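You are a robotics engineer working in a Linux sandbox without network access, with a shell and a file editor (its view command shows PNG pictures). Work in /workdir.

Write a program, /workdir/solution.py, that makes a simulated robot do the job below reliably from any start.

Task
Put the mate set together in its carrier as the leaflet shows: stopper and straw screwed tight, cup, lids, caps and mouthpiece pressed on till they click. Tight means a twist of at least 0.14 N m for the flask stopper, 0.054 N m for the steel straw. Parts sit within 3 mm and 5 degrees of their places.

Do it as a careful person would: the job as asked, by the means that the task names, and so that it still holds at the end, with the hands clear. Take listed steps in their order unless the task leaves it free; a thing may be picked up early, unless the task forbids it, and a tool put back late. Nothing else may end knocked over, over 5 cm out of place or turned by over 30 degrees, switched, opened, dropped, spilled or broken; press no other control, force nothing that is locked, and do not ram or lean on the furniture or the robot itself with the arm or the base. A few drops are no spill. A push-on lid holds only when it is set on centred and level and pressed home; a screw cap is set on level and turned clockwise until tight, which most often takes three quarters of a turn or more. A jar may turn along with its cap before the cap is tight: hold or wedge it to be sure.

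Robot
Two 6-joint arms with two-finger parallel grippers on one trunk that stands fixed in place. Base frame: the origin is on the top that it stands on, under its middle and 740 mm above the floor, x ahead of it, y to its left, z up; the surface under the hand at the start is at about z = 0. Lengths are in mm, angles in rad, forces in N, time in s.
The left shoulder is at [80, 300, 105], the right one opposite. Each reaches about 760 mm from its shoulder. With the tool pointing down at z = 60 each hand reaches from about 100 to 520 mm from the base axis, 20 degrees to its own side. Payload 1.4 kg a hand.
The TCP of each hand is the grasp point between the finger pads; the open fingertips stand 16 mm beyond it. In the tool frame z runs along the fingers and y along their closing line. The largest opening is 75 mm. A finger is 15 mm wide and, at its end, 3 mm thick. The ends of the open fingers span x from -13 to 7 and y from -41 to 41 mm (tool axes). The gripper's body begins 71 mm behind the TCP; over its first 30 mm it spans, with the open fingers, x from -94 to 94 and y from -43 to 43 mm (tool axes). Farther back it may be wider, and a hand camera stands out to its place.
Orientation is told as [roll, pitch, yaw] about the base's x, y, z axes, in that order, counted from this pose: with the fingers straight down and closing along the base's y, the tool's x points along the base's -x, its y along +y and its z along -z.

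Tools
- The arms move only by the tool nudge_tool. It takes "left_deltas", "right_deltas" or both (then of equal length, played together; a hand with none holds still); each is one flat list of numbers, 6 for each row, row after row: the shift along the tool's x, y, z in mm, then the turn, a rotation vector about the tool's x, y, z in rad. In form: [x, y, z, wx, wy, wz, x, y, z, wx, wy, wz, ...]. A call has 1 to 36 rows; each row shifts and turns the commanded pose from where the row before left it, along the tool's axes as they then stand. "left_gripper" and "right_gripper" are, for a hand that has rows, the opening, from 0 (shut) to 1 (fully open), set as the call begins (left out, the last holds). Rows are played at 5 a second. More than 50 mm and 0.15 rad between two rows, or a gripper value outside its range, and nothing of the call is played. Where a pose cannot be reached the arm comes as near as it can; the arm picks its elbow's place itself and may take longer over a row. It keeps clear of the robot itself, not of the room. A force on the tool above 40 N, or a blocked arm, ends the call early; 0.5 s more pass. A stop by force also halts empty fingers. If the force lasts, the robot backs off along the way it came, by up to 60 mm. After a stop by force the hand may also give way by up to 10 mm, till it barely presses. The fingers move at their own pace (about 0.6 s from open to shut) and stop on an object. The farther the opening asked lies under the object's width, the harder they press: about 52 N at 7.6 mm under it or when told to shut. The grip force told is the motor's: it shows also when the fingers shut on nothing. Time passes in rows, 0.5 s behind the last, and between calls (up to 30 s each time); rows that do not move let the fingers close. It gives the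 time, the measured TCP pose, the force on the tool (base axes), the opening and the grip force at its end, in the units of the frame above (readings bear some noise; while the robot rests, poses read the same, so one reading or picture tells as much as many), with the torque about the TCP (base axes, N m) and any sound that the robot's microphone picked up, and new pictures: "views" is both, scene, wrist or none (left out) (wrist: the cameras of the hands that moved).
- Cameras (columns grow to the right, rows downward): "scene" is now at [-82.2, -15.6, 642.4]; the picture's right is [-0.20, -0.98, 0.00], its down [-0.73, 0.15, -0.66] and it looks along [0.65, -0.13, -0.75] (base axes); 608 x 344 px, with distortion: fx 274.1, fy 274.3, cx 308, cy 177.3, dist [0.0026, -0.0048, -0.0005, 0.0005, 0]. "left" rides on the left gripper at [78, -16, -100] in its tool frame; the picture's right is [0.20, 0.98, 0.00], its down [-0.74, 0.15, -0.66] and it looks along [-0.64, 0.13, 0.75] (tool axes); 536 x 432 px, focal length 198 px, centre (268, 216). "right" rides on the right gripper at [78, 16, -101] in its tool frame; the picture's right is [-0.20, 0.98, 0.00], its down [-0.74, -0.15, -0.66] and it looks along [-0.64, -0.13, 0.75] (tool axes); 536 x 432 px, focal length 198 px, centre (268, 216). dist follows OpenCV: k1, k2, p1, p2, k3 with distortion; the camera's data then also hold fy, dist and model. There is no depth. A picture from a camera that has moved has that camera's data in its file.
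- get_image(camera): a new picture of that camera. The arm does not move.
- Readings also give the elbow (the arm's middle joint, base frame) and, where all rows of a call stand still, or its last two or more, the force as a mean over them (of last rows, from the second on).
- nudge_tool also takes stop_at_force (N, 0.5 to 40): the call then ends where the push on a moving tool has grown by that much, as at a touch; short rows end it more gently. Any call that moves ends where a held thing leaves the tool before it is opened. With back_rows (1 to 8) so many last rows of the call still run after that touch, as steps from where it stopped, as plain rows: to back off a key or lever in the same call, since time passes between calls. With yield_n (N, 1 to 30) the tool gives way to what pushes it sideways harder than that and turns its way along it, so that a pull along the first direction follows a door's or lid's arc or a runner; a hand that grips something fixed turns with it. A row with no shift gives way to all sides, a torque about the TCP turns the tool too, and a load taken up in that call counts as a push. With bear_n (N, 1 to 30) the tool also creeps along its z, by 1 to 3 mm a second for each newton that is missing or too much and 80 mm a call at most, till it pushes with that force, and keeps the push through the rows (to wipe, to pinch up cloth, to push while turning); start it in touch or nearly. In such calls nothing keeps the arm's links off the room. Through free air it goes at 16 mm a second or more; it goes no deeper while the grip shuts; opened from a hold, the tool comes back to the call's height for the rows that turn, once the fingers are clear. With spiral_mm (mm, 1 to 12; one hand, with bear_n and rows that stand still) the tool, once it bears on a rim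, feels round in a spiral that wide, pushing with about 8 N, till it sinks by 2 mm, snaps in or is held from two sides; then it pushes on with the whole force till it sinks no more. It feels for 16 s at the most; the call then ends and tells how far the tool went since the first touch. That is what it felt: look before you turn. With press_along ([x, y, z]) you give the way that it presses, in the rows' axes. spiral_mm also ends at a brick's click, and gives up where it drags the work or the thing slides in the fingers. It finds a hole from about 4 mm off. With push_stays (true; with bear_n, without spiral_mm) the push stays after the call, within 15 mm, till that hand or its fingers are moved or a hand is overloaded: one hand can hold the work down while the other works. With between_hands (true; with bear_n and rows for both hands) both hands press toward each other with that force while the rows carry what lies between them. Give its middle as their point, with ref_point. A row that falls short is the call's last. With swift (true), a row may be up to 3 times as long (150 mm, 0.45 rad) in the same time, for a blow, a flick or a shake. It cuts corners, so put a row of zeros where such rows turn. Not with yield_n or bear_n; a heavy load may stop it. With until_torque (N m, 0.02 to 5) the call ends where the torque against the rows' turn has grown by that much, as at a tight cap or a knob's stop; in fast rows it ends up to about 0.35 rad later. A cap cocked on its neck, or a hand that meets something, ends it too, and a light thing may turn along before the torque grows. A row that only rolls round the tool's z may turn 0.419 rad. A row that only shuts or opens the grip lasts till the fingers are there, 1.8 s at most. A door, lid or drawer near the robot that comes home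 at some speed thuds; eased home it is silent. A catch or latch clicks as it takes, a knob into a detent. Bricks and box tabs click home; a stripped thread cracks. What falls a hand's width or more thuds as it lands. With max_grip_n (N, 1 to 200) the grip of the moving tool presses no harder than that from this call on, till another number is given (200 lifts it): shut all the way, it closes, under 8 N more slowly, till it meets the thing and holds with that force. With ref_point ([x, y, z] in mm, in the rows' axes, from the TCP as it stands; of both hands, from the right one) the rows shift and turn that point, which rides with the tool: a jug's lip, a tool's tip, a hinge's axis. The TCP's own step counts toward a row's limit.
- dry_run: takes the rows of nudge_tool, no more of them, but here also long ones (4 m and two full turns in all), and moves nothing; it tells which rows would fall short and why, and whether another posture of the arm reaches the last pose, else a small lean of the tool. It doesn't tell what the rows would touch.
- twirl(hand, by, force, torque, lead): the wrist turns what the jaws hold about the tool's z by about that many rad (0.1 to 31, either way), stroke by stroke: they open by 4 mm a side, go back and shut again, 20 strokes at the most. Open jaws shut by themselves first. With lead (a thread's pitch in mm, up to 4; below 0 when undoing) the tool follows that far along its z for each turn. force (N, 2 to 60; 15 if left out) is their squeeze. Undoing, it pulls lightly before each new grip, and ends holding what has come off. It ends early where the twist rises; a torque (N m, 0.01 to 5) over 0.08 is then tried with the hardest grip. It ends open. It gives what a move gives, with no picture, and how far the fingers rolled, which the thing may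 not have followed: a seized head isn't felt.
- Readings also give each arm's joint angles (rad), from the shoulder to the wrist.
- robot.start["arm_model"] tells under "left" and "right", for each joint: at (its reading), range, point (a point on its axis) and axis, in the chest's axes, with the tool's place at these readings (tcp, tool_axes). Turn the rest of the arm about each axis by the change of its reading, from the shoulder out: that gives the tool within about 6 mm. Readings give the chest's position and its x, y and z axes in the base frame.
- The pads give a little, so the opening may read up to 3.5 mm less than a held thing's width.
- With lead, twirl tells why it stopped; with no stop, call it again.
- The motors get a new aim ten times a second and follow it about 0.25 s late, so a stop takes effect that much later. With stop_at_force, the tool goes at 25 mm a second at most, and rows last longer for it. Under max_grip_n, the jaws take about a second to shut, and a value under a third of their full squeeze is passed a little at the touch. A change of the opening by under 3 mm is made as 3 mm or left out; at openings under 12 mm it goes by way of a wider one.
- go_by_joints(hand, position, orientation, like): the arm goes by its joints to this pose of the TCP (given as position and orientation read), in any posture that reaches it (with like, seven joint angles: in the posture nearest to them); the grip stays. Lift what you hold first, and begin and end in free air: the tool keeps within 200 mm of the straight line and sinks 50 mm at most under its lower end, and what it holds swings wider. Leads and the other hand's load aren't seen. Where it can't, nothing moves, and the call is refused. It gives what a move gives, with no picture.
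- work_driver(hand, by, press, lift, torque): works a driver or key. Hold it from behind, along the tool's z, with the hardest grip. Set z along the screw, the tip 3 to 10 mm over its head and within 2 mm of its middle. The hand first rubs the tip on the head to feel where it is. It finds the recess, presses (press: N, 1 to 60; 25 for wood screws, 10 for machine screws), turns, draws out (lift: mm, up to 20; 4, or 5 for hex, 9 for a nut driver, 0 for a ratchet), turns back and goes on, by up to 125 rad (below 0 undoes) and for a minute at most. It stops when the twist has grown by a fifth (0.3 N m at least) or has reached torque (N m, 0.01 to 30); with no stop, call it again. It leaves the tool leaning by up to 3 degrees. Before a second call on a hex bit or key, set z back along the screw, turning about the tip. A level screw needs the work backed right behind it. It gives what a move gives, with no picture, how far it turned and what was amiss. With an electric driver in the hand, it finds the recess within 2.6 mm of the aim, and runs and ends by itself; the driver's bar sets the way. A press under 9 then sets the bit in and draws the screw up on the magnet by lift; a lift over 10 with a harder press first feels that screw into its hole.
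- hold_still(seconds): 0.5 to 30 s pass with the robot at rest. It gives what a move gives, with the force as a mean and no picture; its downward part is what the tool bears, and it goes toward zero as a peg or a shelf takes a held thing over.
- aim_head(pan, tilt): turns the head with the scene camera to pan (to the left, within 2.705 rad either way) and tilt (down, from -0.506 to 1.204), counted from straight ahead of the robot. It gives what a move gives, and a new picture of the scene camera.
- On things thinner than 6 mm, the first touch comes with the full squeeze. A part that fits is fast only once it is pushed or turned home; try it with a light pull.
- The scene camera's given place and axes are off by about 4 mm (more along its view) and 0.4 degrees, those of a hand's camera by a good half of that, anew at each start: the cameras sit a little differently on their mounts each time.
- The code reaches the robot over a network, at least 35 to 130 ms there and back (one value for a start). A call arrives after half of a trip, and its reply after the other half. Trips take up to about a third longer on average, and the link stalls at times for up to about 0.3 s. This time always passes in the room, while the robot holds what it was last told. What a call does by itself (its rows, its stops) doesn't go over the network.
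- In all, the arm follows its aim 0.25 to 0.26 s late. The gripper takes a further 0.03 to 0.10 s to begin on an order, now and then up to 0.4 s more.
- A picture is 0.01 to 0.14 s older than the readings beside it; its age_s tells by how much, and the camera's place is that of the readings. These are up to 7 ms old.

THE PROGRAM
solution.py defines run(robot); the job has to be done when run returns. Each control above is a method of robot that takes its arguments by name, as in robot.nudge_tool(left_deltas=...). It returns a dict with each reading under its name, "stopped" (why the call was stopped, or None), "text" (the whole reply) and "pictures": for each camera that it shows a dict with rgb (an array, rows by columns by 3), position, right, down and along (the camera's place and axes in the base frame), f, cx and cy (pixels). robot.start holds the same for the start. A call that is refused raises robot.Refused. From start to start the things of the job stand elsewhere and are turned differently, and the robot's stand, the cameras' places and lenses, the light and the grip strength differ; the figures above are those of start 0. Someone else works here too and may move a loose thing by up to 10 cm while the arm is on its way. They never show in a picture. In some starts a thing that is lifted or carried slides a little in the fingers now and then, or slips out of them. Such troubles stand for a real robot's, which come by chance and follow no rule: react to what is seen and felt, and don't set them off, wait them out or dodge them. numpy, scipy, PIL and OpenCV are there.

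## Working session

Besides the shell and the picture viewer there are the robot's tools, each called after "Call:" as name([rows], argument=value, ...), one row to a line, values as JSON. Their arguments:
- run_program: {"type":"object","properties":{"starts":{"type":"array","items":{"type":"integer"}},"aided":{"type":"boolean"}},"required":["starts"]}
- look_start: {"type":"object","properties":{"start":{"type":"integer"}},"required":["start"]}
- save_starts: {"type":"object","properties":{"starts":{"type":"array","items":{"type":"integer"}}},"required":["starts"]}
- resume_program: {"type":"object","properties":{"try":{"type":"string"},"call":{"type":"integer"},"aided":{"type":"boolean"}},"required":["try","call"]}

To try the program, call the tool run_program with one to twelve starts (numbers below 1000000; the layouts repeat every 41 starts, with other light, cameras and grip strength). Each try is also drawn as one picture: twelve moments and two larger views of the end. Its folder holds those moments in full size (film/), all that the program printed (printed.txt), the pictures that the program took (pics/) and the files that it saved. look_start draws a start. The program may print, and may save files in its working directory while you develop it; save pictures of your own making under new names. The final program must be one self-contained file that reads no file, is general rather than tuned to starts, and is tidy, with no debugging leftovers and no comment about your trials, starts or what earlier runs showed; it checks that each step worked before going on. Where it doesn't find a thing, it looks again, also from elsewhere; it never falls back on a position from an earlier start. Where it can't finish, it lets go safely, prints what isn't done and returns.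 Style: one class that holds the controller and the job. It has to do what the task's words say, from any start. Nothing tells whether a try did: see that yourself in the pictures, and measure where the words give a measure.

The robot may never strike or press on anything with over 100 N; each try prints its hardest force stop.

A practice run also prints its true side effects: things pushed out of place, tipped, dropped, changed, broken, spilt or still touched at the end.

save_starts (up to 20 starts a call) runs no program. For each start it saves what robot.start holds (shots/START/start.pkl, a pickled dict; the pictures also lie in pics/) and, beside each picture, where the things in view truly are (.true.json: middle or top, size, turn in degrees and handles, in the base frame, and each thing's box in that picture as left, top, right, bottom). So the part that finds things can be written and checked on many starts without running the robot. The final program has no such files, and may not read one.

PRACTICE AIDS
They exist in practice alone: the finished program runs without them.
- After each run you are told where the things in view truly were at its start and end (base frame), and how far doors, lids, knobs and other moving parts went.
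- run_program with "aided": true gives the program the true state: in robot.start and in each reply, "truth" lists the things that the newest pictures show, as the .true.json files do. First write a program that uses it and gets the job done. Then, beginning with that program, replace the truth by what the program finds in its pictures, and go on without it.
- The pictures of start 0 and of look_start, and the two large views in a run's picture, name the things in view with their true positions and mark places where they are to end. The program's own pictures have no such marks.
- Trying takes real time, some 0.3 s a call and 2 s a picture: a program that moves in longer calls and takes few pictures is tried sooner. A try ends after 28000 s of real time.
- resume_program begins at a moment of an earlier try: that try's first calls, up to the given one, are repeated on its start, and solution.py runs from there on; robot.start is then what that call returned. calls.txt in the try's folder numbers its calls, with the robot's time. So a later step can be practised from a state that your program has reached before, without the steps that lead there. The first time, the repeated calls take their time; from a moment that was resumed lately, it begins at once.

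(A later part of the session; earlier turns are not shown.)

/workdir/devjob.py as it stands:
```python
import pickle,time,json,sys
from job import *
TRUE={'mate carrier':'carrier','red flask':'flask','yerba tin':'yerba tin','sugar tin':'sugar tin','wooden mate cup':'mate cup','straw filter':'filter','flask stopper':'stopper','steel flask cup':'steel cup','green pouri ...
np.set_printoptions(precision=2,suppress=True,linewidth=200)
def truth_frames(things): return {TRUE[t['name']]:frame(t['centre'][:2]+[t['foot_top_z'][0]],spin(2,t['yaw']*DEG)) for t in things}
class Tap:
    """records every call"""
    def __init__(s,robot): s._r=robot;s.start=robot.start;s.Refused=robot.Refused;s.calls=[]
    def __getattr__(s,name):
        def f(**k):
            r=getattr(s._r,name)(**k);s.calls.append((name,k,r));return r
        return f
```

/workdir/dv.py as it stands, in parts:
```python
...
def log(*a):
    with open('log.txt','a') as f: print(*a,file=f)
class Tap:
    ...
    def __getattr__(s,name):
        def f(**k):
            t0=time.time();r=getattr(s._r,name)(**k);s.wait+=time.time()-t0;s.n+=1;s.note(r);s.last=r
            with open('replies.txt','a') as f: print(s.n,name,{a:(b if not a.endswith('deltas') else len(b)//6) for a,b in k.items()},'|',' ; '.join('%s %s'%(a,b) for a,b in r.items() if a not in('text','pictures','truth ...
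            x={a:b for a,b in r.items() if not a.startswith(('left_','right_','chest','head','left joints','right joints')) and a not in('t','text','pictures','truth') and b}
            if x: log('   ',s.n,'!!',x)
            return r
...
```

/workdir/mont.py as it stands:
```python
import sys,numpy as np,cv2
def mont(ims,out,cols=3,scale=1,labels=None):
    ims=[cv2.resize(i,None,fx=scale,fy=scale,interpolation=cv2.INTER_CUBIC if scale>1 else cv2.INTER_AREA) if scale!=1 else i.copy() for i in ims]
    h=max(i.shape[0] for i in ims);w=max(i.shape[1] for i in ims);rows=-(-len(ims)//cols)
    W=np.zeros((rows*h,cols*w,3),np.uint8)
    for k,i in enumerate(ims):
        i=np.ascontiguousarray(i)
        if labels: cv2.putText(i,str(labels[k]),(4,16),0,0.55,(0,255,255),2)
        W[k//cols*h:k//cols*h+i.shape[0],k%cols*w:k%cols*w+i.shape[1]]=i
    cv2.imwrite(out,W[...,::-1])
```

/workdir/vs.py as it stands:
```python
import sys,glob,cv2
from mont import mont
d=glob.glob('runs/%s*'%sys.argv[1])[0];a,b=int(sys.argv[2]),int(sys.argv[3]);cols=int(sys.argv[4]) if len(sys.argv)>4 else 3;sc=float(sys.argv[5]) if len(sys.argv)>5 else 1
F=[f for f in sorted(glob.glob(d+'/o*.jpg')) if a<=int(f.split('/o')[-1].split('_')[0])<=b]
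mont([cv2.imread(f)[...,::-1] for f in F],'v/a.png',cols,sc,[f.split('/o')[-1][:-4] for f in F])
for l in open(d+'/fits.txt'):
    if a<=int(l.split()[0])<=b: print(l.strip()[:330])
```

```bash
cd /workdir && cut -c1-200 runs/023_start2/log.txt | grep -v settle | head -170
```

```text
    25 relocated flask by 92 flask yaw -114 z 0 tilt 0 xy [374.0, 616.0] [374.4 619.2]
survey 
CK survey call 39 132s wait 82 cpu 30 t 126
39 ASSEMBLE sugar tin
    40 plan right merit 13.6 [ 388.19 -350.96   68.     -0.15    0.4 ] [355.8  113.34  81.99   0.95   0.4 ] carrier 0.2s
    51 picked F[ 0.  0. -1.] T[-0.01 -0.02 -0.03] op 43.6 g 25 sugar tin yaw 53 z 30 tilt 2 xy [383.0, -351.0]
    60 sugar tin lined up 2 cams off [-0.6 -0.1 30.3] lean 0.3 true [-0.  0.] dz 31.0 tilt 0
    63 sugar tin delivered F[2. 3. 2.] T[-0.1   0.05 -0.05] op 43.6 g 25 off [-0.4  1.1  0.5] lean 0.3 true [-0. -1.] dz 0.0 tilt 0
    68 sugar tin DONE off [-0.6  1.3 -0.6] lean 0.8 true [-0. -1.] dz 0.0 tilt 0
CK sugar tin call 68 198s wait 143 cpu 35 t 186
68 ASSEMBLE yerba tin
    69 plan left merit 13.8 [186.14 480.15  85.     0.96   0.3 ] [369.62  43.98  99.03  -0.69   0.3 ] carrier 0.2s
    81 picked F[-0.  0. -2.] T[-0.02 -0.01  0.05] op 53.5 g 25 yerba tin yaw 75 z 38 tilt 1 xy [184.0, 473.0]
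    100 yerba tin lined up 2 cams off [-0.  -0.5 27. ] lean 0.1 true [1. 1.] dz 27.0 tilt 0
    103 yerba tin delivered F[ 0. -0.  0.] T[-0.02  0.01 -0.02] op 53.5 g 24 off [1.5 0.8 0.1] lean 0.3 true [0. 2.] dz 0.0 tilt 1
    108 yerba tin DONE off [ 1.4  0.8 -0.2] lean 0.3 true [0. 2.] dz 0.0 tilt 0
CK yerba tin call 108 284s wait 223 cpu 41 t 277
108 ASSEMBLE flask
    109 plan left merit 14.0 [375.04 618.43 135.     0.79   0.6 ] [384.88 -32.79 149.06  -0.8    0.6 ] carrier 0.2s
    122 picked F[-2. -1. -3.] T[ 0.05 -0.01 -0.01] op 57.1 g 52 flask yaw -114 z 68 tilt 2 xy [370.0, 610.0]
    139 flask lined up 2 cams off [-0.2 -0.2 25.3] lean 0.1 true [0. 1.] dz 25.0 tilt 0
    142 flask delivered F[ 1. -2.  2.] T[0.06 0.07 0.  ] op 57.1 g 52 off [1.4 1.2 0.5] lean 0.3 true [-1.  2.] dz 0.0 tilt 1
    147 flask DONE off [1.2 1.5 0.1] lean 0.3 true [-1.  2.] dz 0.0 tilt 0
CK flask call 147 375s wait 307 cpu 48 t 368
147 ASSEMBLE filter
    148 plan left merit 13.4 [525.03  57.11  54.01  -0.68   0.4 ] [331.84 233.36  68.08  -0.04   0.4 ] carrier 0.1s
    161 picked F[-4.  2. -1.] T[ 0.   -0.04 -0.02] op 12.5 g 25 filter yaw -116 z 39 tilt 1 xy [522.0, 54.0]
    175 filter lined up 2 cams off [ 0.1 -0.3 26.3] lean 0.1 true [-0.  0.] dz 26.0 tilt 1
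    178 filter delivered F[ 1. -0.  3.] T[ 0.08  0.1  -0.08] op 12.5 g 25 off [ 0.3  0.6 -0.5] lean 0.2 true [-0.  0.] dz 0.0 tilt 2
    183 filter DONE off [ 0.6  0.2 -0.6] lean 0.7 true [-1.  0.] dz 0.0 tilt 0
CK filter call 183 467s wait 394 cpu 53 t 448
183 ASSEMBLE mate cup
    184 plan right merit 11.9 [ 556.05 -196.84   66.06    0.6     0.7 ] [342.28 180.5   80.11   1.24   0.7 ] carrier 1.3s
    196 picked F[-1.  0. -3.] T[0.04 0.03 0.01] op 56.4 g 25 mate cup yaw -176 z 37 tilt 2 xy [549.0, -200.0]
    214 mate cup lined up 2 cams off [-0.4  0.  25.6] lean 0.1 true [-0.  0.] dz 26.0 tilt 0
    217 mate cup delivered F[-0.  1.  0.] T[-0.04 -0.02  0.01] op 56.4 g 24 off [-1.3  1.   0.9] lean 0.2 true [-1. -2.] dz -1.0 tilt 3
    222 mate cup DONE off [-0.3  1.1  0.2] lean 0.7 true [-0.  0.] dz 0.0 tilt 0
CK mate cup call 222 563s wait 483 cpu 60 t 532
222 ASSEMBLE straw
    223 plan left merit 11.1 [ 404.69 -192.05   89.95   -0.96    0.8 ] [331.07 233.27 139.95   0.36   0.8 ] filter 0.2s
    235 picked F[-1.  2. -1.] T[ 0.   -0.02 -0.01] op 13.9 g 29 straw yaw -83 z 91 tilt 1 xy [401.0, -191.0]
    243 straw lined up 2 cams off [-0.   0.3 13.3] lean 0.3 true [-1. -1.] dz 12.8 tilt 1
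    244 straw delivered F[-0. -1.  4.] T[0.06 0.1  0.02] op 13.9 g 28 off [ 0.8 -0.8  7.3] lean 0.6 true [-1.  1.] dz 7.8 tilt 1
    245 stroke 1.2 push 3 F[-1. -2.  4.] T[0.01 0.02 0.07] op 13.9 g 28 z 148.5
    252 !! {'left hand out of reach, approached as far as the arm can': 'row 16 (row 16: joint 4 at its end (1 is at the shoulder); short by 1.0 mm and 0.087 rad)'}
252 SETBACK straw : the left hand was stopped on its way |  | missed set()
CK recover call 253 648s wait 562 cpu 66 t 620
253 ASSEMBLE straw
    254 !! {'left hand out of reach, approached as far as the arm can': 'row 3 (row 3: joint 4 at its end (1 is at the shoulder); short by 5.0 mm and 0.087 rad)'}
254 SETBACK straw : the left hand was stopped on its way |  | missed set()
CK recover call 255 650s wait 564 cpu 66 t 623
255 ASSEMBLE straw
    256 !! {'left hand out of reach, approached as far as the arm can': 'row 3 (row 3: joint 4 at its end (1 is at the shoulder); short by 5.0 mm and 0.105 rad)'}
256 SETBACK straw : the left hand was stopped on its way |  | missed set()
CK recover call 257 651s wait 566 cpu 66 t 625
257 ASSEMBLE stopper
    258 plan left merit 12.9 [216.45 384.35  31.51   1.09   0.6 ] [383.51 -31.75 217.36  -0.6    0.6 ] flask 0.2s
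    269 picked F[ 1.  0. -2.] T[ 0.   -0.03 -0.02] op 36.6 g 26 stopper yaw -63 z 30 tilt 0 xy [213.0, 381.0]
    283 stopper lined up 2 cams off [ 0.3 -0.4 16.9] lean 0.1 true [0. 0.] dz 15.3 tilt 0
    284 stopper delivered F[ 2. -2.  4.] T[ 0.14  0.16 -0.01] op 36.6 g 25 off [-1.6 -1.5  9.1] lean 0.2 true [0. 1.] dz 8.3 tilt 1
    285 stroke 0.5 push 3 F[-2.  2.  1.] T[0.08 0.01 0.05] op 36.6 g 25 z 224.5
    305 !! {'stopped': 'stopped in row 6 (right hand): the arm was blocked (hand on the other arm); the commanded pose is now the measured one', 'stops so far': 1, 'stopped in row 6 (right hand)': 'th
    306 !! {'stops so far': 1}
    307 !! {'stops so far': 1}
    307 stroke 1.6 push 0 F[-4.  1. -4.] T[-0.03 -0.04  0.03] op 47.5 g 0 z 243.9
    308 !! {'stops so far': 1}
    309 !! {'stops so far': 1}
    310 !! {'stops so far': 1}
    311 !! {'stops so far': 1}
311 SETBACK stopper : the fingers missed the stopper |  | missed set()
    312 !! {'stops so far': 1}
    313 !! {'stops so far': 1}
CK recover call 313 774s wait 680 cpu 75 t 751
313 ASSEMBLE stopper
    314 !! {'stops so far': 1}
    315 !! {'stops so far': 1}
    316 !! {'stops so far': 1}
    317 !! {'stops so far': 1}
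    318 !! {'stops so far': 1}
    319 !! {'stops so far': 1}
    320 !! {'stops so far': 1}
    321 !! {'stops so far': 1}
    322 !! {'stops so far': 1}
    323 !! {'stops so far': 1}
    324 !! {'stops so far': 1}
    325 !! {'stops so far': 1}
    326 !! {'stops so far': 1}
    327 !! {'stops so far': 1}
    328 !! {'stops so far': 1}
    329 !! {'stops so far': 1}
    329 stroke 1.4 push 0 F[-2.  0.  1.] T[-0.01 -0.04  0.02] op 47.2 g 0 z 241.2
    330 !! {'stops so far': 1}
    331 !! {'stops so far': 1}
    332 !! {'stops so far': 1}
    333 !! {'stops so far': 1}
333 SETBACK stopper : the fingers missed the stopper |  | missed set()
    334 !! {'stops so far': 1}
    335 !! {'stops so far': 1}
CK recover call 335 837s wait 740 cpu 78 t 807
335 ASSEMBLE stopper
    336 !! {'stops so far': 1}
    337 !! {'stops so far': 1}
    338 !! {'stops so far': 1}
    339 !! {'stops so far': 1}
    340 !! {'stops so far': 1}
    341 !! {'stops so far': 1}
    342 !! {'stops so far': 1}
    343 !! {'stops so far': 1}
    344 !! {'stops so far': 1}
    345 !! {'stops so far': 1}
    346 !! {'stops so far': 1}
    347 !! {'stops so far': 1}
    348 !! {'stops so far': 1}
    349 !! {'stops so far': 1}
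    350 !! {'stops so far': 1}
    351 !! {'stops so far': 1}
    351 stroke 1.4 push 0 F[-3.  2. -2.] T[-0.02 -0.04  0.04] op 48.5 g 0 z 240.6
    352 !! {'stops so far': 1}
    353 !! {'stops so far': 1}
    354 !! {'stops so far': 1}
    355 !! {'stops so far': 1}
355 SETBACK stopper : the fingers missed the stopper |  | missed set()
    356 !! {'stops so far': 1}
    357 !! {'stops so far': 1}
    358 !! {'stops so far': 1}
CK recover call 358 900s wait 799 cpu 81 t 863
358 ASSEMBLE straw
    359 !! {'stops so far': 1}
    360 !! {'left hand out of reach, approached as far as the arm can': 'row 8 (row 8: joint 4 at its end (1 is at the shoulder); short by 9.0 mm and 0.052 rad)', 'stops so far': 1}
360 SETBACK straw : the left hand was stopped on its way |  | missed set()
CK recover call 360 906s wait 805 cpu 82 t 871
360 ASSEMBLE straw
    361 !! {'left hand out of reach, approached as far as the arm can': 'row 9 (row 9: joint 4 at its end (1 is at the shoulder); short by 1.0 mm and 0.07 rad)', 'stops so far': 1}
361 SETBACK straw : the left hand was stopped on its way |  | missed set()
    362 !! {'stops so far': 1}
CK recover call 362 909s wait 808 cpu 82 t 876
362 ASSEMBLE straw
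    363 !! {'stops so far': 1}
    364 !! {'stops so far': 1}
    365 !! {'left hand out of reach, approached as far as the arm can': 'row 1 (row 1: joint 4 at its end (1 is at the shoulder); short by 4.0 mm and 0.017 rad)', 'stops so far': 1}
    366 !! {'left hand out of reach, approached as far as the arm can': 'row 1 (row 1: joint 4 at its end (1 is at the shoulder); short by 4.0 mm and 0.087 rad)', 'stops so far': 1}
    367 !! {'stops so far': 1}
    368 !! {'left hand out of reach, approached as far as the arm can': 'row 1 (row 1: joint 4 at its end (1 is at the shoulder); short by 4.0 mm and 0.07 rad)', 'stops so far': 1}
    369 !! {'left hand out of reach, approached as far as the arm can': 'row 1 (row 1: joint 4 at its end (1 is at the shoulder); short by 6.0 mm and 0.087 rad)', 'stops so far': 1}
    370 !! {'stops so far': 1}
    371 !! {'stops so far': 1}
    371 stroke 2.0 push 0 F[ 1.  0. -0.] T[ 0.04 -0.04  0.01] op 24.1 g 0 z 138.8
    372 !! {'stops so far': 1}
    373 !! {'stops so far': 1}
    374 !! {'stops so far': 1}
    374 stroke 2.0 push 3 F[ 2. -1.  6.] T[0.14 0.03 0.05] op 13.9 g 29 z 140.7
    375 !! {'stops so far': 1}
    376 !! {'stops so far': 1}
    377 !! {'stops so far': 1}
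    378 !! {'stops so far': 1}
    379 !! {'stops so far': 1}
    379 stroke 2.0 push 3 F[2. 0. 4.] T[ 0.07 -0.03  0.06] op 13.9 g 31 z 141.0
    380 !! {'stops so far': 1}
    381 !! {'stops so far': 1}
    382 !! {'stops so far': 1}
    383 !! {'stops so far': 1}
    384 !! {'stops so far': 1}
    385 !! {'stops so far': 1}
    385 stroke 2.0 push 3 F[ 2. -1.  6.] T[0.11 0.02 0.02] op 13.9 g 29 z 140.8
    386 !! {'stops so far': 1}
    387 !! {'stops so far': 1}
    388 !! {'stops so far': 1}
    389 !! {'stops so far': 1}
    390 !! {'stops so far': 1}
    390 stroke 2.0 push 3 F[-0.  1.  4.] T[ 0.04 -0.05  0.  ] op 13.9 g 28 z 141.2
```

```bash
cd /workdir && sed -i "s/a not in('t','text','pictures','truth') and b}/a not in('t','text','pictures','truth','stops so far') and b}/" dv.py && cat > lg.sh <<'EOF'
#!/bin/bash
# lg.sh RUN [from] [to]
grep -v -e settle -e "{'stops so far': [0-9]*}" /workdir/runs/$1*/log.txt | awk -v a=${2:-0} -v b=${3:-99999} '{n=($1=="CK")?last:$1+0; if($1!="CK" && n>0) last=n; if(last>=a && last<=b) print}' | sed 's/^ *//' | cut -c1-${W:-170}
EOF
chmod +x lg.sh; ./lg.sh 023_start2 391 | awk 'NR<=200' | cut -c1-150 | head -120
```

```text
395 stroke 2.0 push 3 F[ 2. -0.  5.] T[0.1  0.01 0.04] op 13.9 g 31 z 139.9
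401 stroke 2.0 push 3 F[ 1. -1.  7.] T[ 0.03 -0.03  0.05] op 13.9 g 29 z 141.1
406 stroke 2.0 push 3 F[2. 1. 5.] T[ 0.08 -0.04  0.04] op 13.9 g 30 z 139.1
411 stroke 2.0 push 3 F[ 0. -1.  5.] T[0.13 0.02 0.06] op 13.9 g 30 z 140.5
417 stroke 2.0 push 3 F[ 0. -1.  5.] T[0.09 0.01 0.06] op 13.9 g 29 z 139.7
422 stroke 2.0 push 3 F[ 3. -0.  3.] T[ 0.1  -0.04  0.14] op 13.9 g 30 z 139.0
427 stroke 2.0 push 3 F[2. 0. 5.] T[ 0.11 -0.02  0.18] op 13.9 g 30 z 138.5
430 !! {'left hand out of reach, approached as far as the arm can': 'row 3 (row 3: joint 4 at its end (1 is at the shoulder); short by 10.0 mm and 0.0
431 straw DONE off [-1.2 -0.  -0.3] lean 0.4 true [0. 0.] dz -0.2 tilt 0
CK straw call 431 1140s wait 1036 cpu 84 t 1055
431 ASSEMBLE stopper
447 stroke 1.4 push 0 F[-3.  2. -1.] T[ 0.02 -0.07  0.02] op 47.9 g 0 z 229.4
450 stroke 1.4 push 3 F[-2.  2.  0.] T[-0.01  0.16  0.09] op 37.0 g 26 z 228.0
455 stroke 1.4 push 3 F[-2.  2. -0.] T[-0.06  0.09  0.08] op 37.0 g 26 z 227.4
461 stroke 1.4 push 3 F[-2.  2.  1.] T[0.04 0.14 0.08] op 37.0 g 26 z 227.4
466 stroke 1.4 push 3 F[-3.  2.  1.] T[-0.07  0.13  0.08] op 37.0 g 26 z 226.0
471 stroke 1.4 push 3 F[-2.  1.  0.] T[-0.06  0.06  0.06] op 36.6 g 26 z 222.9
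477 stroke 1.4 push 3 F[-3.  2.  0.] T[-0.11  0.05  0.08] op 37.0 g 26 z 224.6
482 stroke 1.4 push 3 F[-1.  0.  1.] T[-0.01  0.1   0.1 ] op 36.6 g 26 z 224.0
487 stroke 1.4 push 3 F[-2.  1.  1.] T[-0.07  0.12  0.03] op 37.0 g 26 z 222.6
493 stroke 1.4 push 3 F[-2.  1.  0.] T[-0.02  0.14  0.09] op 36.6 g 26 z 222.0
498 stroke 1.4 push 3 F[-2.  1.  2.] T[-0.05  0.09  0.09] op 37.0 g 26 z 220.8
503 stroke 1.4 push 3 F[-2.  2.  0.] T[0.01 0.14 0.06] op 36.6 g 26 z 220.9
509 stroke 1.4 push 3 F[-3.  2.  0.] T[-0.06  0.02  0.05] op 37.0 g 26 z 220.8
514 stroke 1.4 push 3 F[-3. -1.  1.] T[-0.02  0.    0.71] op 37.0 g 28 z 219.7
519 stroke 1.4 push 3 F[-3.  0. -1.] T[-0.06 -0.03  0.64] op 37.0 g 27 z 217.0
525 stopper DONE off [-0.  -0.1  0.3] lean 0.1 true [0. 0.] dz -0.7 tilt 0
CK stopper call 525 1454s wait 1346 cpu 90 t 1274
525 ASSEMBLE yellow lid
527 plan right merit 12.6 [ 291.98 -210.67   23.51    0.37    0.5 ] [355.17 112.05 108.56   1.15   0.5 ] sugar tin 0.1s
540 picked F[-1.  0. -1.] T[-0.01 -0.02  0.  ] op 42.6 g 37 yellow lid yaw 120 z 44 tilt 0 xy [290.0, -211.0]
551 yellow lid lined up 2 cams off [-0.5 -0.3 10. ] lean 0.1 true [ 0. -1.] dz 9.6 tilt 0
553 yellow lid delivered F[1. 1. 2.] T[-0.05  0.02  0.01] op 42.6 g 36 off [ 0.2 -0.3  1. ] lean 0.4 true [0. 0.] dz 0.6 tilt 0
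557 !! {'heard': 'snap', 'stops so far': 1}
562 yellow lid DONE off [0.5 0.4 0.2] lean 0.1 true [0. 0.] dz -0.4 tilt 0
CK yellow lid call 562 1533s wait 1418 cpu 96 t 1354
562 ASSEMBLE green lid
563 plan left merit 12.2 [374.29 419.8   23.48   0.36   0.5 ] [369.12  43.77 130.78  -1.29   0.5 ] yerba tin 0.2s
576 picked F[ 0.  0. -0.] T[0.01 0.01 0.  ] op 52.1 g 36 green lid yaw 155 z 40 tilt 1 xy [373.0, 417.0]
598 green lid lined up 2 cams off [ 0.3  0.2 10.3] lean 0.3 true [0. 0.] dz 9.7 tilt 1
600 green lid delivered F[ 1. -1.  3.] T[ 0.01 -0.02 -0.05] op 52.1 g 35 off [0.2 0.3 1.7] lean 0.1 true [0. 1.] dz 1.7 tilt 0
626 green lid lined up 2 cams off [ 0.2  0.2 10.6] lean 0.2 true [0. 0.] dz 9.7 tilt 0
628 green lid delivered F[ 2. -1.  2.] T[ 0.09  0.01 -0.02] op 52.1 g 36 off [-0.   0.1  1.8] lean 0.4 true [0. 0.] dz 1.7 tilt 1
646 green lid lined up 2 cams off [-0.3  0.2 12.3] lean 0.3 true [1. 1.] dz 11.7 tilt 1
648 green lid delivered F[-0.  1.  1.] T[ 0.01 -0.02  0.03] op 52.1 g 36 off [-0.1 -0.2  2.1] lean 0.3 true [0. 1.] dz 1.7 tilt 1
658 SETBACK green lid : the green lid does not click |  | missed set()
664 green lid lined up 1 cams off [-374.2  -25.   -96.4] lean 0.7 true [  7. 373.] dz -100.3 tilt 0
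665 green lid delivered F[2. 1. 3.] T[0.04 0.12 0.02] op 52.1 g 36 off [-373.8  -27.4 -103.5] lean 0.3 true [  5. 372.] dz -107.3 tilt 0
CK recover call 672 1769s wait 1641 cpu 109 t 1572
672 ASSEMBLE green lid
673 plan left merit 12.3 [375.23 419.78  23.8    0.36   0.5 ] [369.14  45.83 130.47  -1.29   0.5 ] yerba tin 0.3s
686 picked F[-1.  0. -1.] T[ 0.    0.   -0.03] op 52.1 g 36 green lid yaw 156 z 40 tilt 1 xy [374.0, 414.0]
709 green lid lined up 2 cams off [-0.7  0.8  8.9] lean 0.2 true [0. 2.] dz 8.7 tilt 0
711 green lid delivered F[-1.  1.  2.] T[ 0.04 -0.07  0.01] op 52.1 g 36 off [0.1 1.1 1. ] lean 0.3 true [1. 0.] dz 0.7 tilt 0
715 !! {'heard': 'snap', 'stops so far': 1}
720 green lid DONE off [-0.   0.3  0.2] lean 0.4 true [0. 0.] dz -0.3 tilt 0
CK green lid call 720 1861s wait 1726 cpu 117 t 1670
720 ASSEMBLE steel cup
721 plan left merit 13.2 [518.54 516.42  42.03   0.44   0.7 ] [385.68 -32.39 211.75  -0.8    0.7 ] flask 0.1s
734 picked F[ 2.  1. -0.] T[ 0.06 -0.05 -0.01] op 56.8 g 36 steel cup yaw 151 z 32 tilt 1 xy [516.0, 511.0]
755 steel cup lined up 2 cams off [ 0.6 -0.4 50.1] lean 0.1 true [-1.  0.] dz 50.2 tilt 1
778 steel cup lined up 2 cams off [ 0.4 -0.6 50.8] lean 0.1 true [-1.  0.] dz 50.2 tilt 1
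787 steel cup lined up 2 cams off [-0.2 -0.  51.8] lean 0.1 true [0. 1.] dz 51.2 tilt 0
798 steel cup lined up 2 cams off [ 0.5  0.2 51. ] lean 0.3 true [0. 0.] dz 51.2 tilt 0
802 SETBACK steel cup : the steel cup does not go into its place |  | missed set()
809 steel cup lined up 1 cams off [-552.8  125.  -157.5] lean 0.8 true [138. 548.] dz -162.8 tilt 1
810 steel cup delivered F[3. 1. 3.] T[0.03 0.11 0.  ] op 56.8 g 36 off [-553.4  122.4 -165.1] lean 0.5 true [136. 547.] dz -169.8 tilt 0
CK recover call 816 2043s wait 1896 cpu 129 t 1867
816 ASSEMBLE steel cup
817 plan left merit 13.2 [530.29 520.9   42.3    0.44   0.7 ] [385.74 -31.78 211.84  -0.8    0.7 ] flask 0.3s
830 picked F[ 1. -0. -1.] T[ 0.   -0.02  0.01] op 56.8 g 36 steel cup yaw 151 z 30 tilt 1 xy [529.0, 514.0]
851 steel cup lined up 2 cams off [ 0.2  0.1 50.5] lean 0.2 true [-1. -1.] dz 50.2 tilt 0
867 steel cup lined up 2 cams off [-0.1 -0.4 49.8] lean 0.1 true [-1.  0.] dz 49.2 tilt 0
891 steel cup lined up 2 cams off [ 0.4 -0.2 51.5] lean 0.2 true [ 0. -1.] dz 51.2 tilt 1
902 steel cup lined up 2 cams off [-0.5  0.2 52.4] lean 0.2 true [0. 0.] dz 52.2 tilt 0
906 SETBACK steel cup : the steel cup does not go into its place |  | missed set()
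914 steel cup lined up 1 cams off [-557.7  137.  -160. ] lean 0.5 true [150. 552.] dz -163.8 tilt 0
915 steel cup delivered F[-1. -1.  1.] T[ 0.   -0.01 -0.03] op 56.4 g 35 off [-557.1  135.8 -166.8] lean 0.4 true [149. 552.] dz -169.8 tilt 0
CK recover call 921 2238s wait 2078 cpu 143 t 2076
921 ASSEMBLE steel cup
922 plan left merit 13.2 [552.26 525.14  41.63   0.43   0.7 ] [385.67 -32.16 211.48  -0.8    0.7 ] flask 0.2s
935 picked F[ 1.  0. -1.] T[ 0.01 -0.06  0.04] op 56.1 g 36 steel cup yaw 153 z 29 tilt 1 xy [553.0, 524.0]
944 steel cup lined up 2 cams off [-0.3 -0.1 50.7] lean 0.5 true [0. 0.] dz 50.2 tilt 1
957 steel cup lined up 2 cams off [-0.4  0.4 51. ] lean 0.1 true [0. 0.] dz 51.2 tilt 0
968 steel cup lined up 2 cams off [ 0.1 -0.3 52.9] lean 0.1 true [0. 0.] dz 52.2 tilt 1
992 steel cup lined up 2 cams off [ 0.3 -0.2 51. ] lean 0.2 true [-1.  0.] dz 51.2 tilt 1
996 SETBACK steel cup : the steel cup does not go into its place |  | missed set()
1007 steel cup lined up 1 cams off [-563.6  157.4 -159.2] lean 1.0 true [171. 558.] dz -164.8 tilt 0
1008 steel cup delivered F[1. 1. 3.] T[-0.04  0.09 -0.02] op 55.8 g 36 off [-562.6  155.  -164.9] lean 0.8 true [169. 557.] dz -169.8 tilt 0
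CK recover call 1014 2414s wait 2242 cpu 154 t 2261
1014 ASSEMBLE steel cup
1015 plan left merit 13.2 [574.65 527.56  41.61   0.42   0.7 ] [385.33 -31.89 211.85  -0.8    0.7 ] flask 0.2s
1028 picked F[-2. -1. -1.] T[ 0.03 -0.04  0.03] op 53.5 g 36 steel cup yaw 151 z 41 tilt 1 xy [586.0, 530.0]
1029 !! {'left hand out of reach, approached as far as the arm can': 'row 6 (row 6: the arm is stretched; short by 9.0 mm and 0.0 rad)', 'stops so far
1029 SETBACK steel cup : the left hand was stopped on its way |  | missed set()
1034 steel cup lined up 1 cams off [-564.5  177.3 -160.7] lean 0.6 true [191. 557.] dz -165.8 tilt 0
1035 steel cup delivered F[0. 0. 2.] T[-0.04  0.06 -0.02] op 53.5 g 36 off [-564.6  176.7 -165.7] lean 0.7 true [191. 557.] dz -169.8 tilt 1
CK recover call 1041 2448s wait 2274 cpu 156 t 2307
1041 ASSEMBLE steel cup
1042 plan left merit 13.2 [573.98 527.29  41.84   0.42   0.7 ] [385.36 -31.86 211.84  -0.8    0.7 ] flask 0.1s
1054 picked F[ 0. -0. -2.] T[ 0.01 -0.02 -0.02] op 56.4 g 36 steel cup yaw 151 z 27 tilt 1 xy [574.0, 523.0]
1063 steel cup lined up 2 cams off [-0.3 -0.5 52. ] lean 0.2 true [-1.  0.] dz 51.2 tilt 1
1079 steel cup lined up 2 cams off [ 0.   0.2 48.6] lean 0.2 true [0. 0.] dz 48.2 tilt 0
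1087 steel cup lined up 2 cams off [-0.3 -0.3 52.7] lean 0.1 true [-1.  0.] dz 52.2 tilt 0
1098 steel cup lined up 2 cams off [-0.1 -0.2 53.5] lean 0.1 true [-1.  0.] dz 53.2 tilt 0
1102 SETBACK steel cup : the steel cup does not go into its place |  | missed set()
1108 steel cup lined up 1 cams off [-563.7  177.7 -161.6] lean 0.3 true [192. 557.] dz -165.8 tilt 0
1109 steel cup delivered F[1. 1. 4.] T[0.01 0.1  0.  ] op 56.1 g 34 off [-564.   177.3 -166. ] lean 0.5 true [191. 557.] dz -169.8 tilt 0
CK recover call 1115 2589s wait 2408 cpu 165 t 2456
1115 ASSEMBLE steel cup
1116 plan left merit 13.2 [573.66 526.43  41.62   0.42   0.7 ] [385.55 -32.13 211.47  -0.8    0.7 ] flask 0.2s
1129 picked F[ 1.  1. -0.] T[-0.02 -0.04 -0.01] op 56.4 g 36 steel cup yaw 154 z 26 tilt 1 xy [571.0, 522.0]
1142 steel cup lined up 2 cams off [ 0.2  0.1 50.7] lean 0.1 true [ 0. -1.] dz 50.2 tilt 1
1155 steel cup lined up 2 cams off [ 0.2 -0.5 49.8] lean 0.1 true [ 0. -1.] dz 49.2 tilt 1
1167 steel cup lined up 2 cams off [-0.5  0.2 49.9] lean 0.3 true [0. 0.] dz 49.2 tilt 1
1178 steel cup lined up 2 cams off [ 0.2  0.1 52. ] lean 0.1 true [ 0. -1.] dz 52.2 tilt 0
1182 SETBACK steel cup : the steel cup does not go into its place |  | missed set()
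1188 steel cup lined up 1 cams off [-562.5  178.1 -160.2] lean 0.2 true [192. 556.] dz -163.8 tilt 0
1189 steel cup delivered F[ 1. -0.  3.] T[0.   0.08 0.03] op 56.1 g 35 off [-562.6  177.8 -166.8] lean 0.2 true [192. 556.] dz -169.8 tilt 0
CK recover call 1195 2750s wait 2558 cpu 175 t 2616
```

```bash
cd /workdir && cat > rp.py <<'EOF'
import sys,re,glob
d=glob.glob('runs/%s*'%sys.argv[1])[0];a,b=int(sys.argv[2]),int(sys.argv[3]);H=sys.argv[4:] or ['left','right']
for l in open(d+'/replies.txt'):
    n=int(l.split()[0])
    if a<=n<=b:
        head,rest=l.split(' | ',1);kv=rest.strip().split(' ; ')
        o=[head.replace('nudge_tool ','').replace('_deltas','').replace("'",'').replace('_gripper','G')]
        for x in kv:
            for h in H:
                for k,s in(('_position','p'),('_orientation','o'),('_ft_force','F'),('_opening','op'),('_joint angles','q')):
                    if x.startswith(h+k) and (h in head or len(H)==1): o.append(s+x[len(h+k):].replace(', ',' '))
            if not x.startswith(('left_','right_','t ','stopped None','stops so')): o.append(x[:160])
        print(' '.join(o))
EOF
python rp.py 023_start2 243 254 left; echo; python rp.py 023_start2 755 758 left; echo;  python rp.py 023_start2 913 921 left
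```

```text
243 {views: wrist, left: 1, right: 1} p [329.1 225.7 158.1] o [-0.042 -0.792 0.363] F [1.7 -0.8 0.3] op 13.9 q [0.49 -0.407 0.0 2.143 0.789 2.105 0.661]
244 {left: 5} p [329.1 227.0 152.2] o [-0.052 -0.803 0.374] F [-0.3 -1.4 4.5] op 13.9 q [0.489 -0.422 0.0 2.182 0.75 2.108 0.661]
245 {left: 13} p [331.5 225.8 155.9] o [0.038 -0.858 -0.888] F [-0.7 -1.8 4.5] op 13.9 q [0.014 -0.44 0.0 2.203 0.71 0.983 -0.648]
246 {left: 2} p [331.9 226.6 154.0] o [0.03 -0.85 -0.888] F [0.4 -0.3 -0.7] op 13.9 q [0.01 -0.426 0.0 2.197 0.719 0.977 -0.66]
247 {left: 2} p [330.3 225.3 153.3] o [0.026 -0.848 -0.89] F [1.3 1.2 -0.7] op 13.9 q [0.016 -0.429 0.0 2.201 0.723 0.977 -0.658]
248 {leftG: 0.4053333333333333, left: 2} p [330.2 225.6 153.0] o [0.024 -0.848 -0.887] F [-0.6 -0.1 -0.5] op 30.0 q [0.014 -0.429 0.0 2.201 0.724 0.977 -0.658]
249 {left: 7} p [333.1 225.7 228.6] o [0.031 -0.852 -0.892] F [-2.6 -1.2 -4.2] op 30.0 q [0.012 -0.37 0.0 1.862 0.997 0.977 -0.658]
250 {views: wrist, left: 1, right: 1} p [333.3 225.3 228.9] o [0.032 -0.852 -0.894] F [-1.3 0.0 -2.0] op 30.0 q [0.016 -0.37 0.0 1.862 0.997 0.977 -0.658]
251 {right: 36} p [333.4 225.2 229.1] o [0.032 -0.852 -0.894] F [-2.2 -0.2 -0.9] op 30.0 q [0.016 -0.37 0.0 1.861 0.997 0.977 -0.658]
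252 {leftG: 0.4053333333333333, left: 19} p [329.7 225.9 220.3] o [-0.049 -0.211 0.501] F [-3.0 0.2 -2.8] op 30.0 q [0.227 0.049 0.0 1.372 1.529 1.674 0.712] left hand out of reach, approached as far as the arm can row 16 (row 16: joint 4 at its end (1 is at the shoulder); short by 1.0 mm and 0.087 rad)
253 {left: 5} p [329.4 225.0 253.5] o [-0.04 -0.487 0.511] F [0.3 0.3 -0.9] op 30.0 q [0.363 -0.07 0.0 1.377 1.477 1.909 0.801]
254 {leftG: 0.4053333333333333, left: 6} p [330.9 226.5 241.0] o [-0.058 -0.353 0.604] F [-0.1 -0.4 1.4] op 30.0 q [0.288 -0.007 0.0 1.347 1.527 1.805 0.848] left hand out of reach, approached as far as the arm can row 3 (row 3: joint 4 at its end (1 is at the shoulder); short by 5.0 mm and 0.087 rad)

755 {views: wrist, left: 1, right: 1} p [381.0 -39.7 269.1] o [-0.056 -0.731 -0.794] F [1.5 -2.2 1.2] op 56.8 q [0.794 0.401 0.0 0.871 1.138 1.515 0.0]
756 {left: 6} p [378.5 -37.1 253.1] o [-0.054 -0.705 -0.789] F [3.1 -2.6 2.3] op 56.8 q [0.796 0.375 0.0 0.967 1.094 1.52 0.003]
757 {left: 4} p [380.4 -38.7 248.0] o [-0.049 -0.717 -0.791] F [2.1 -2.4 2.1] op 56.8 q [0.796 0.358 0.0 1.021 1.045 1.525 0.003]
758 {left: 4} p [380.8 -38.8 247.5] o [-0.051 -0.744 -0.789] F [0.6 -1.6 4.4] op 56.8 q [0.796 0.325 0.0 1.084 0.988 1.525 0.005]

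913 {left: 8} p [537.3 523.9 59.2] o [-0.035 -0.726 0.436] F [-0.5 0.4 1.3] op 56.4 q [-0.452 0.543 0.0 1.52 0.353 1.525 -0.012]
914 {views: wrist, left: 1} p [537.3 523.9 59.1] o [-0.035 -0.726 0.436] F [-1.2 0.4 0.2] op 56.4 q [-0.452 0.543 0.0 1.52 0.353 1.525 -0.012]
915 {left: 6} p [536.3 523.4 52.3] o [-0.035 -0.721 0.435] F [-1.0 -0.9 0.7] op 56.4 q [-0.452 0.55 0.0 1.536 0.335 1.524 -0.012]
916 {left: 2} p [536.3 523.0 52.3] o [-0.035 -0.721 0.435] F [0.4 0.7 3.0] op 56.4 q [-0.45 0.55 0.0 1.538 0.335 1.525 -0.012]
917 {left: 2} p [556.5 526.6 52.1] o [-0.037 -0.747 0.428] F [-7.5 -2.6 1.6] op 56.4 q [-0.442 0.607 0.0 1.459 0.328 1.524 -0.01]
918 {leftG: 0.9866666666666667, left: 2} p [556.5 526.0 48.3] o [-0.042 -0.735 0.428] F [-2.1 -0.5 0.6] op 74.2 q [-0.442 0.62 0.0 1.449 0.339 1.518 -0.01]
919 {left: 4} p [555.9 524.2 76.6] o [-0.044 -0.717 0.426] F [-0.2 0.5 -1.1] op 74.2 q [-0.44 0.604 0.0 1.349 0.471 1.518 -0.01]
920 {views: wrist, left: 1} p [555.9 524.2 76.7] o [-0.044 -0.717 0.426] F [-0.3 -0.1 -0.8] op 74.2 q [-0.44 0.604 0.0 1.349 0.471 1.518 -0.01]
921 {left: 6} p [573.8 523.6 127.3] o [-0.044 -0.728 0.412] F [-2.4 -0.1 -1.2] op 74.2 q [-0.426 0.661 0.0 1.059 0.693 1.518 -0.01]
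```

```bash
cd /workdir && sed -i 's#/o\*.jpg#/o[0-9]*.jpg#' vs.py && python vs.py 023_start2 755 760 2 1 | cut -c1-200; ls runs/023_start2/film | head -20
```

```text
755 left leaflet:73/0.70/0.6 steel cup:90/0.82/0.3 flask:92/0.63/1.3 holder:72/0.81/0.9 mouthpiece:52/0.77/0.8
755 right leaflet:105/0.72/0.7 flask:96/0.62/0.4 steel cup:70/0.74/0.6 yerba tin:13/0.65/0.5 mate cup:62/0.75/1.1 green lid:60/0.73/0.2 stopper:13/0.92/0.2 sugar tin:10/0.78/0.5 yellow lid:68/0.78/0.9
00_0s.png
01_92s.png
02_239s.png
03_434s.png
04_661s.png
05_1022s.png
06_1277s.png
07_1672s.png
08_1868s.png
09_2077s.png
10_2430s.png
11_2627s.png
```

View /workdir/v/a.png

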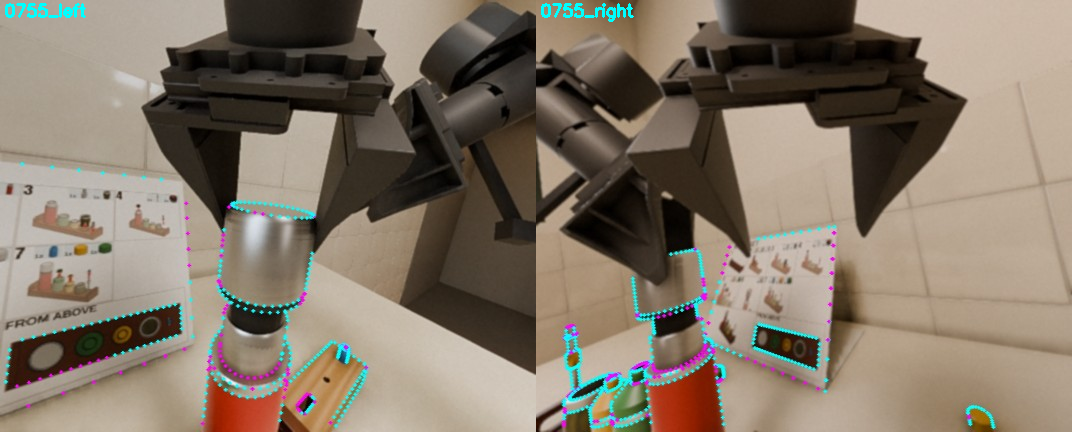

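```bash
cd /workdir && ls v pics 2>/dev/null | head -60; ls runs/004_start0 runs/005_start0 runs/004_start0/pics | head -60
```

```text
pics:

v:
a.png
a1.png
a2.png
a3.png
b.png
b1.png
b2.png
b3.png
runs/004_start0:
calls.txt
film
film.png
pics
printed.txt
solution.py

runs/004_start0/pics:
000_left.json
000_left.png
000_right.json
000_right.png
000_scene.json
000_scene.png
004_right.json
004_right.png
004_scene.json
004_scene.png
006_right.json
006_right.png
007_scene.json
007_scene.png
009_right.json
009_right.png
011_left.json
011_left.png
012_scene.json
012_scene.png

runs/005_start0:
calls.txt
film
film.png
log.pkl
pics
printed.txt
solution.py
```

```bash
cd /workdir && python - <<'EOF'
import cv2,glob,numpy as np
from mont import mont
F=sorted(glob.glob('runs/004_start0/pics/0*_right.png'))[1:]+sorted(glob.glob('runs/004_start0/pics/0*_left.png'))[1:]
mont([cv2.imread(f)[::-1,::-1,::-1] for f in F],'v/a.png',2,1.4,[f[-13:] for f in F])
EOF
```

```text
(no output)
```

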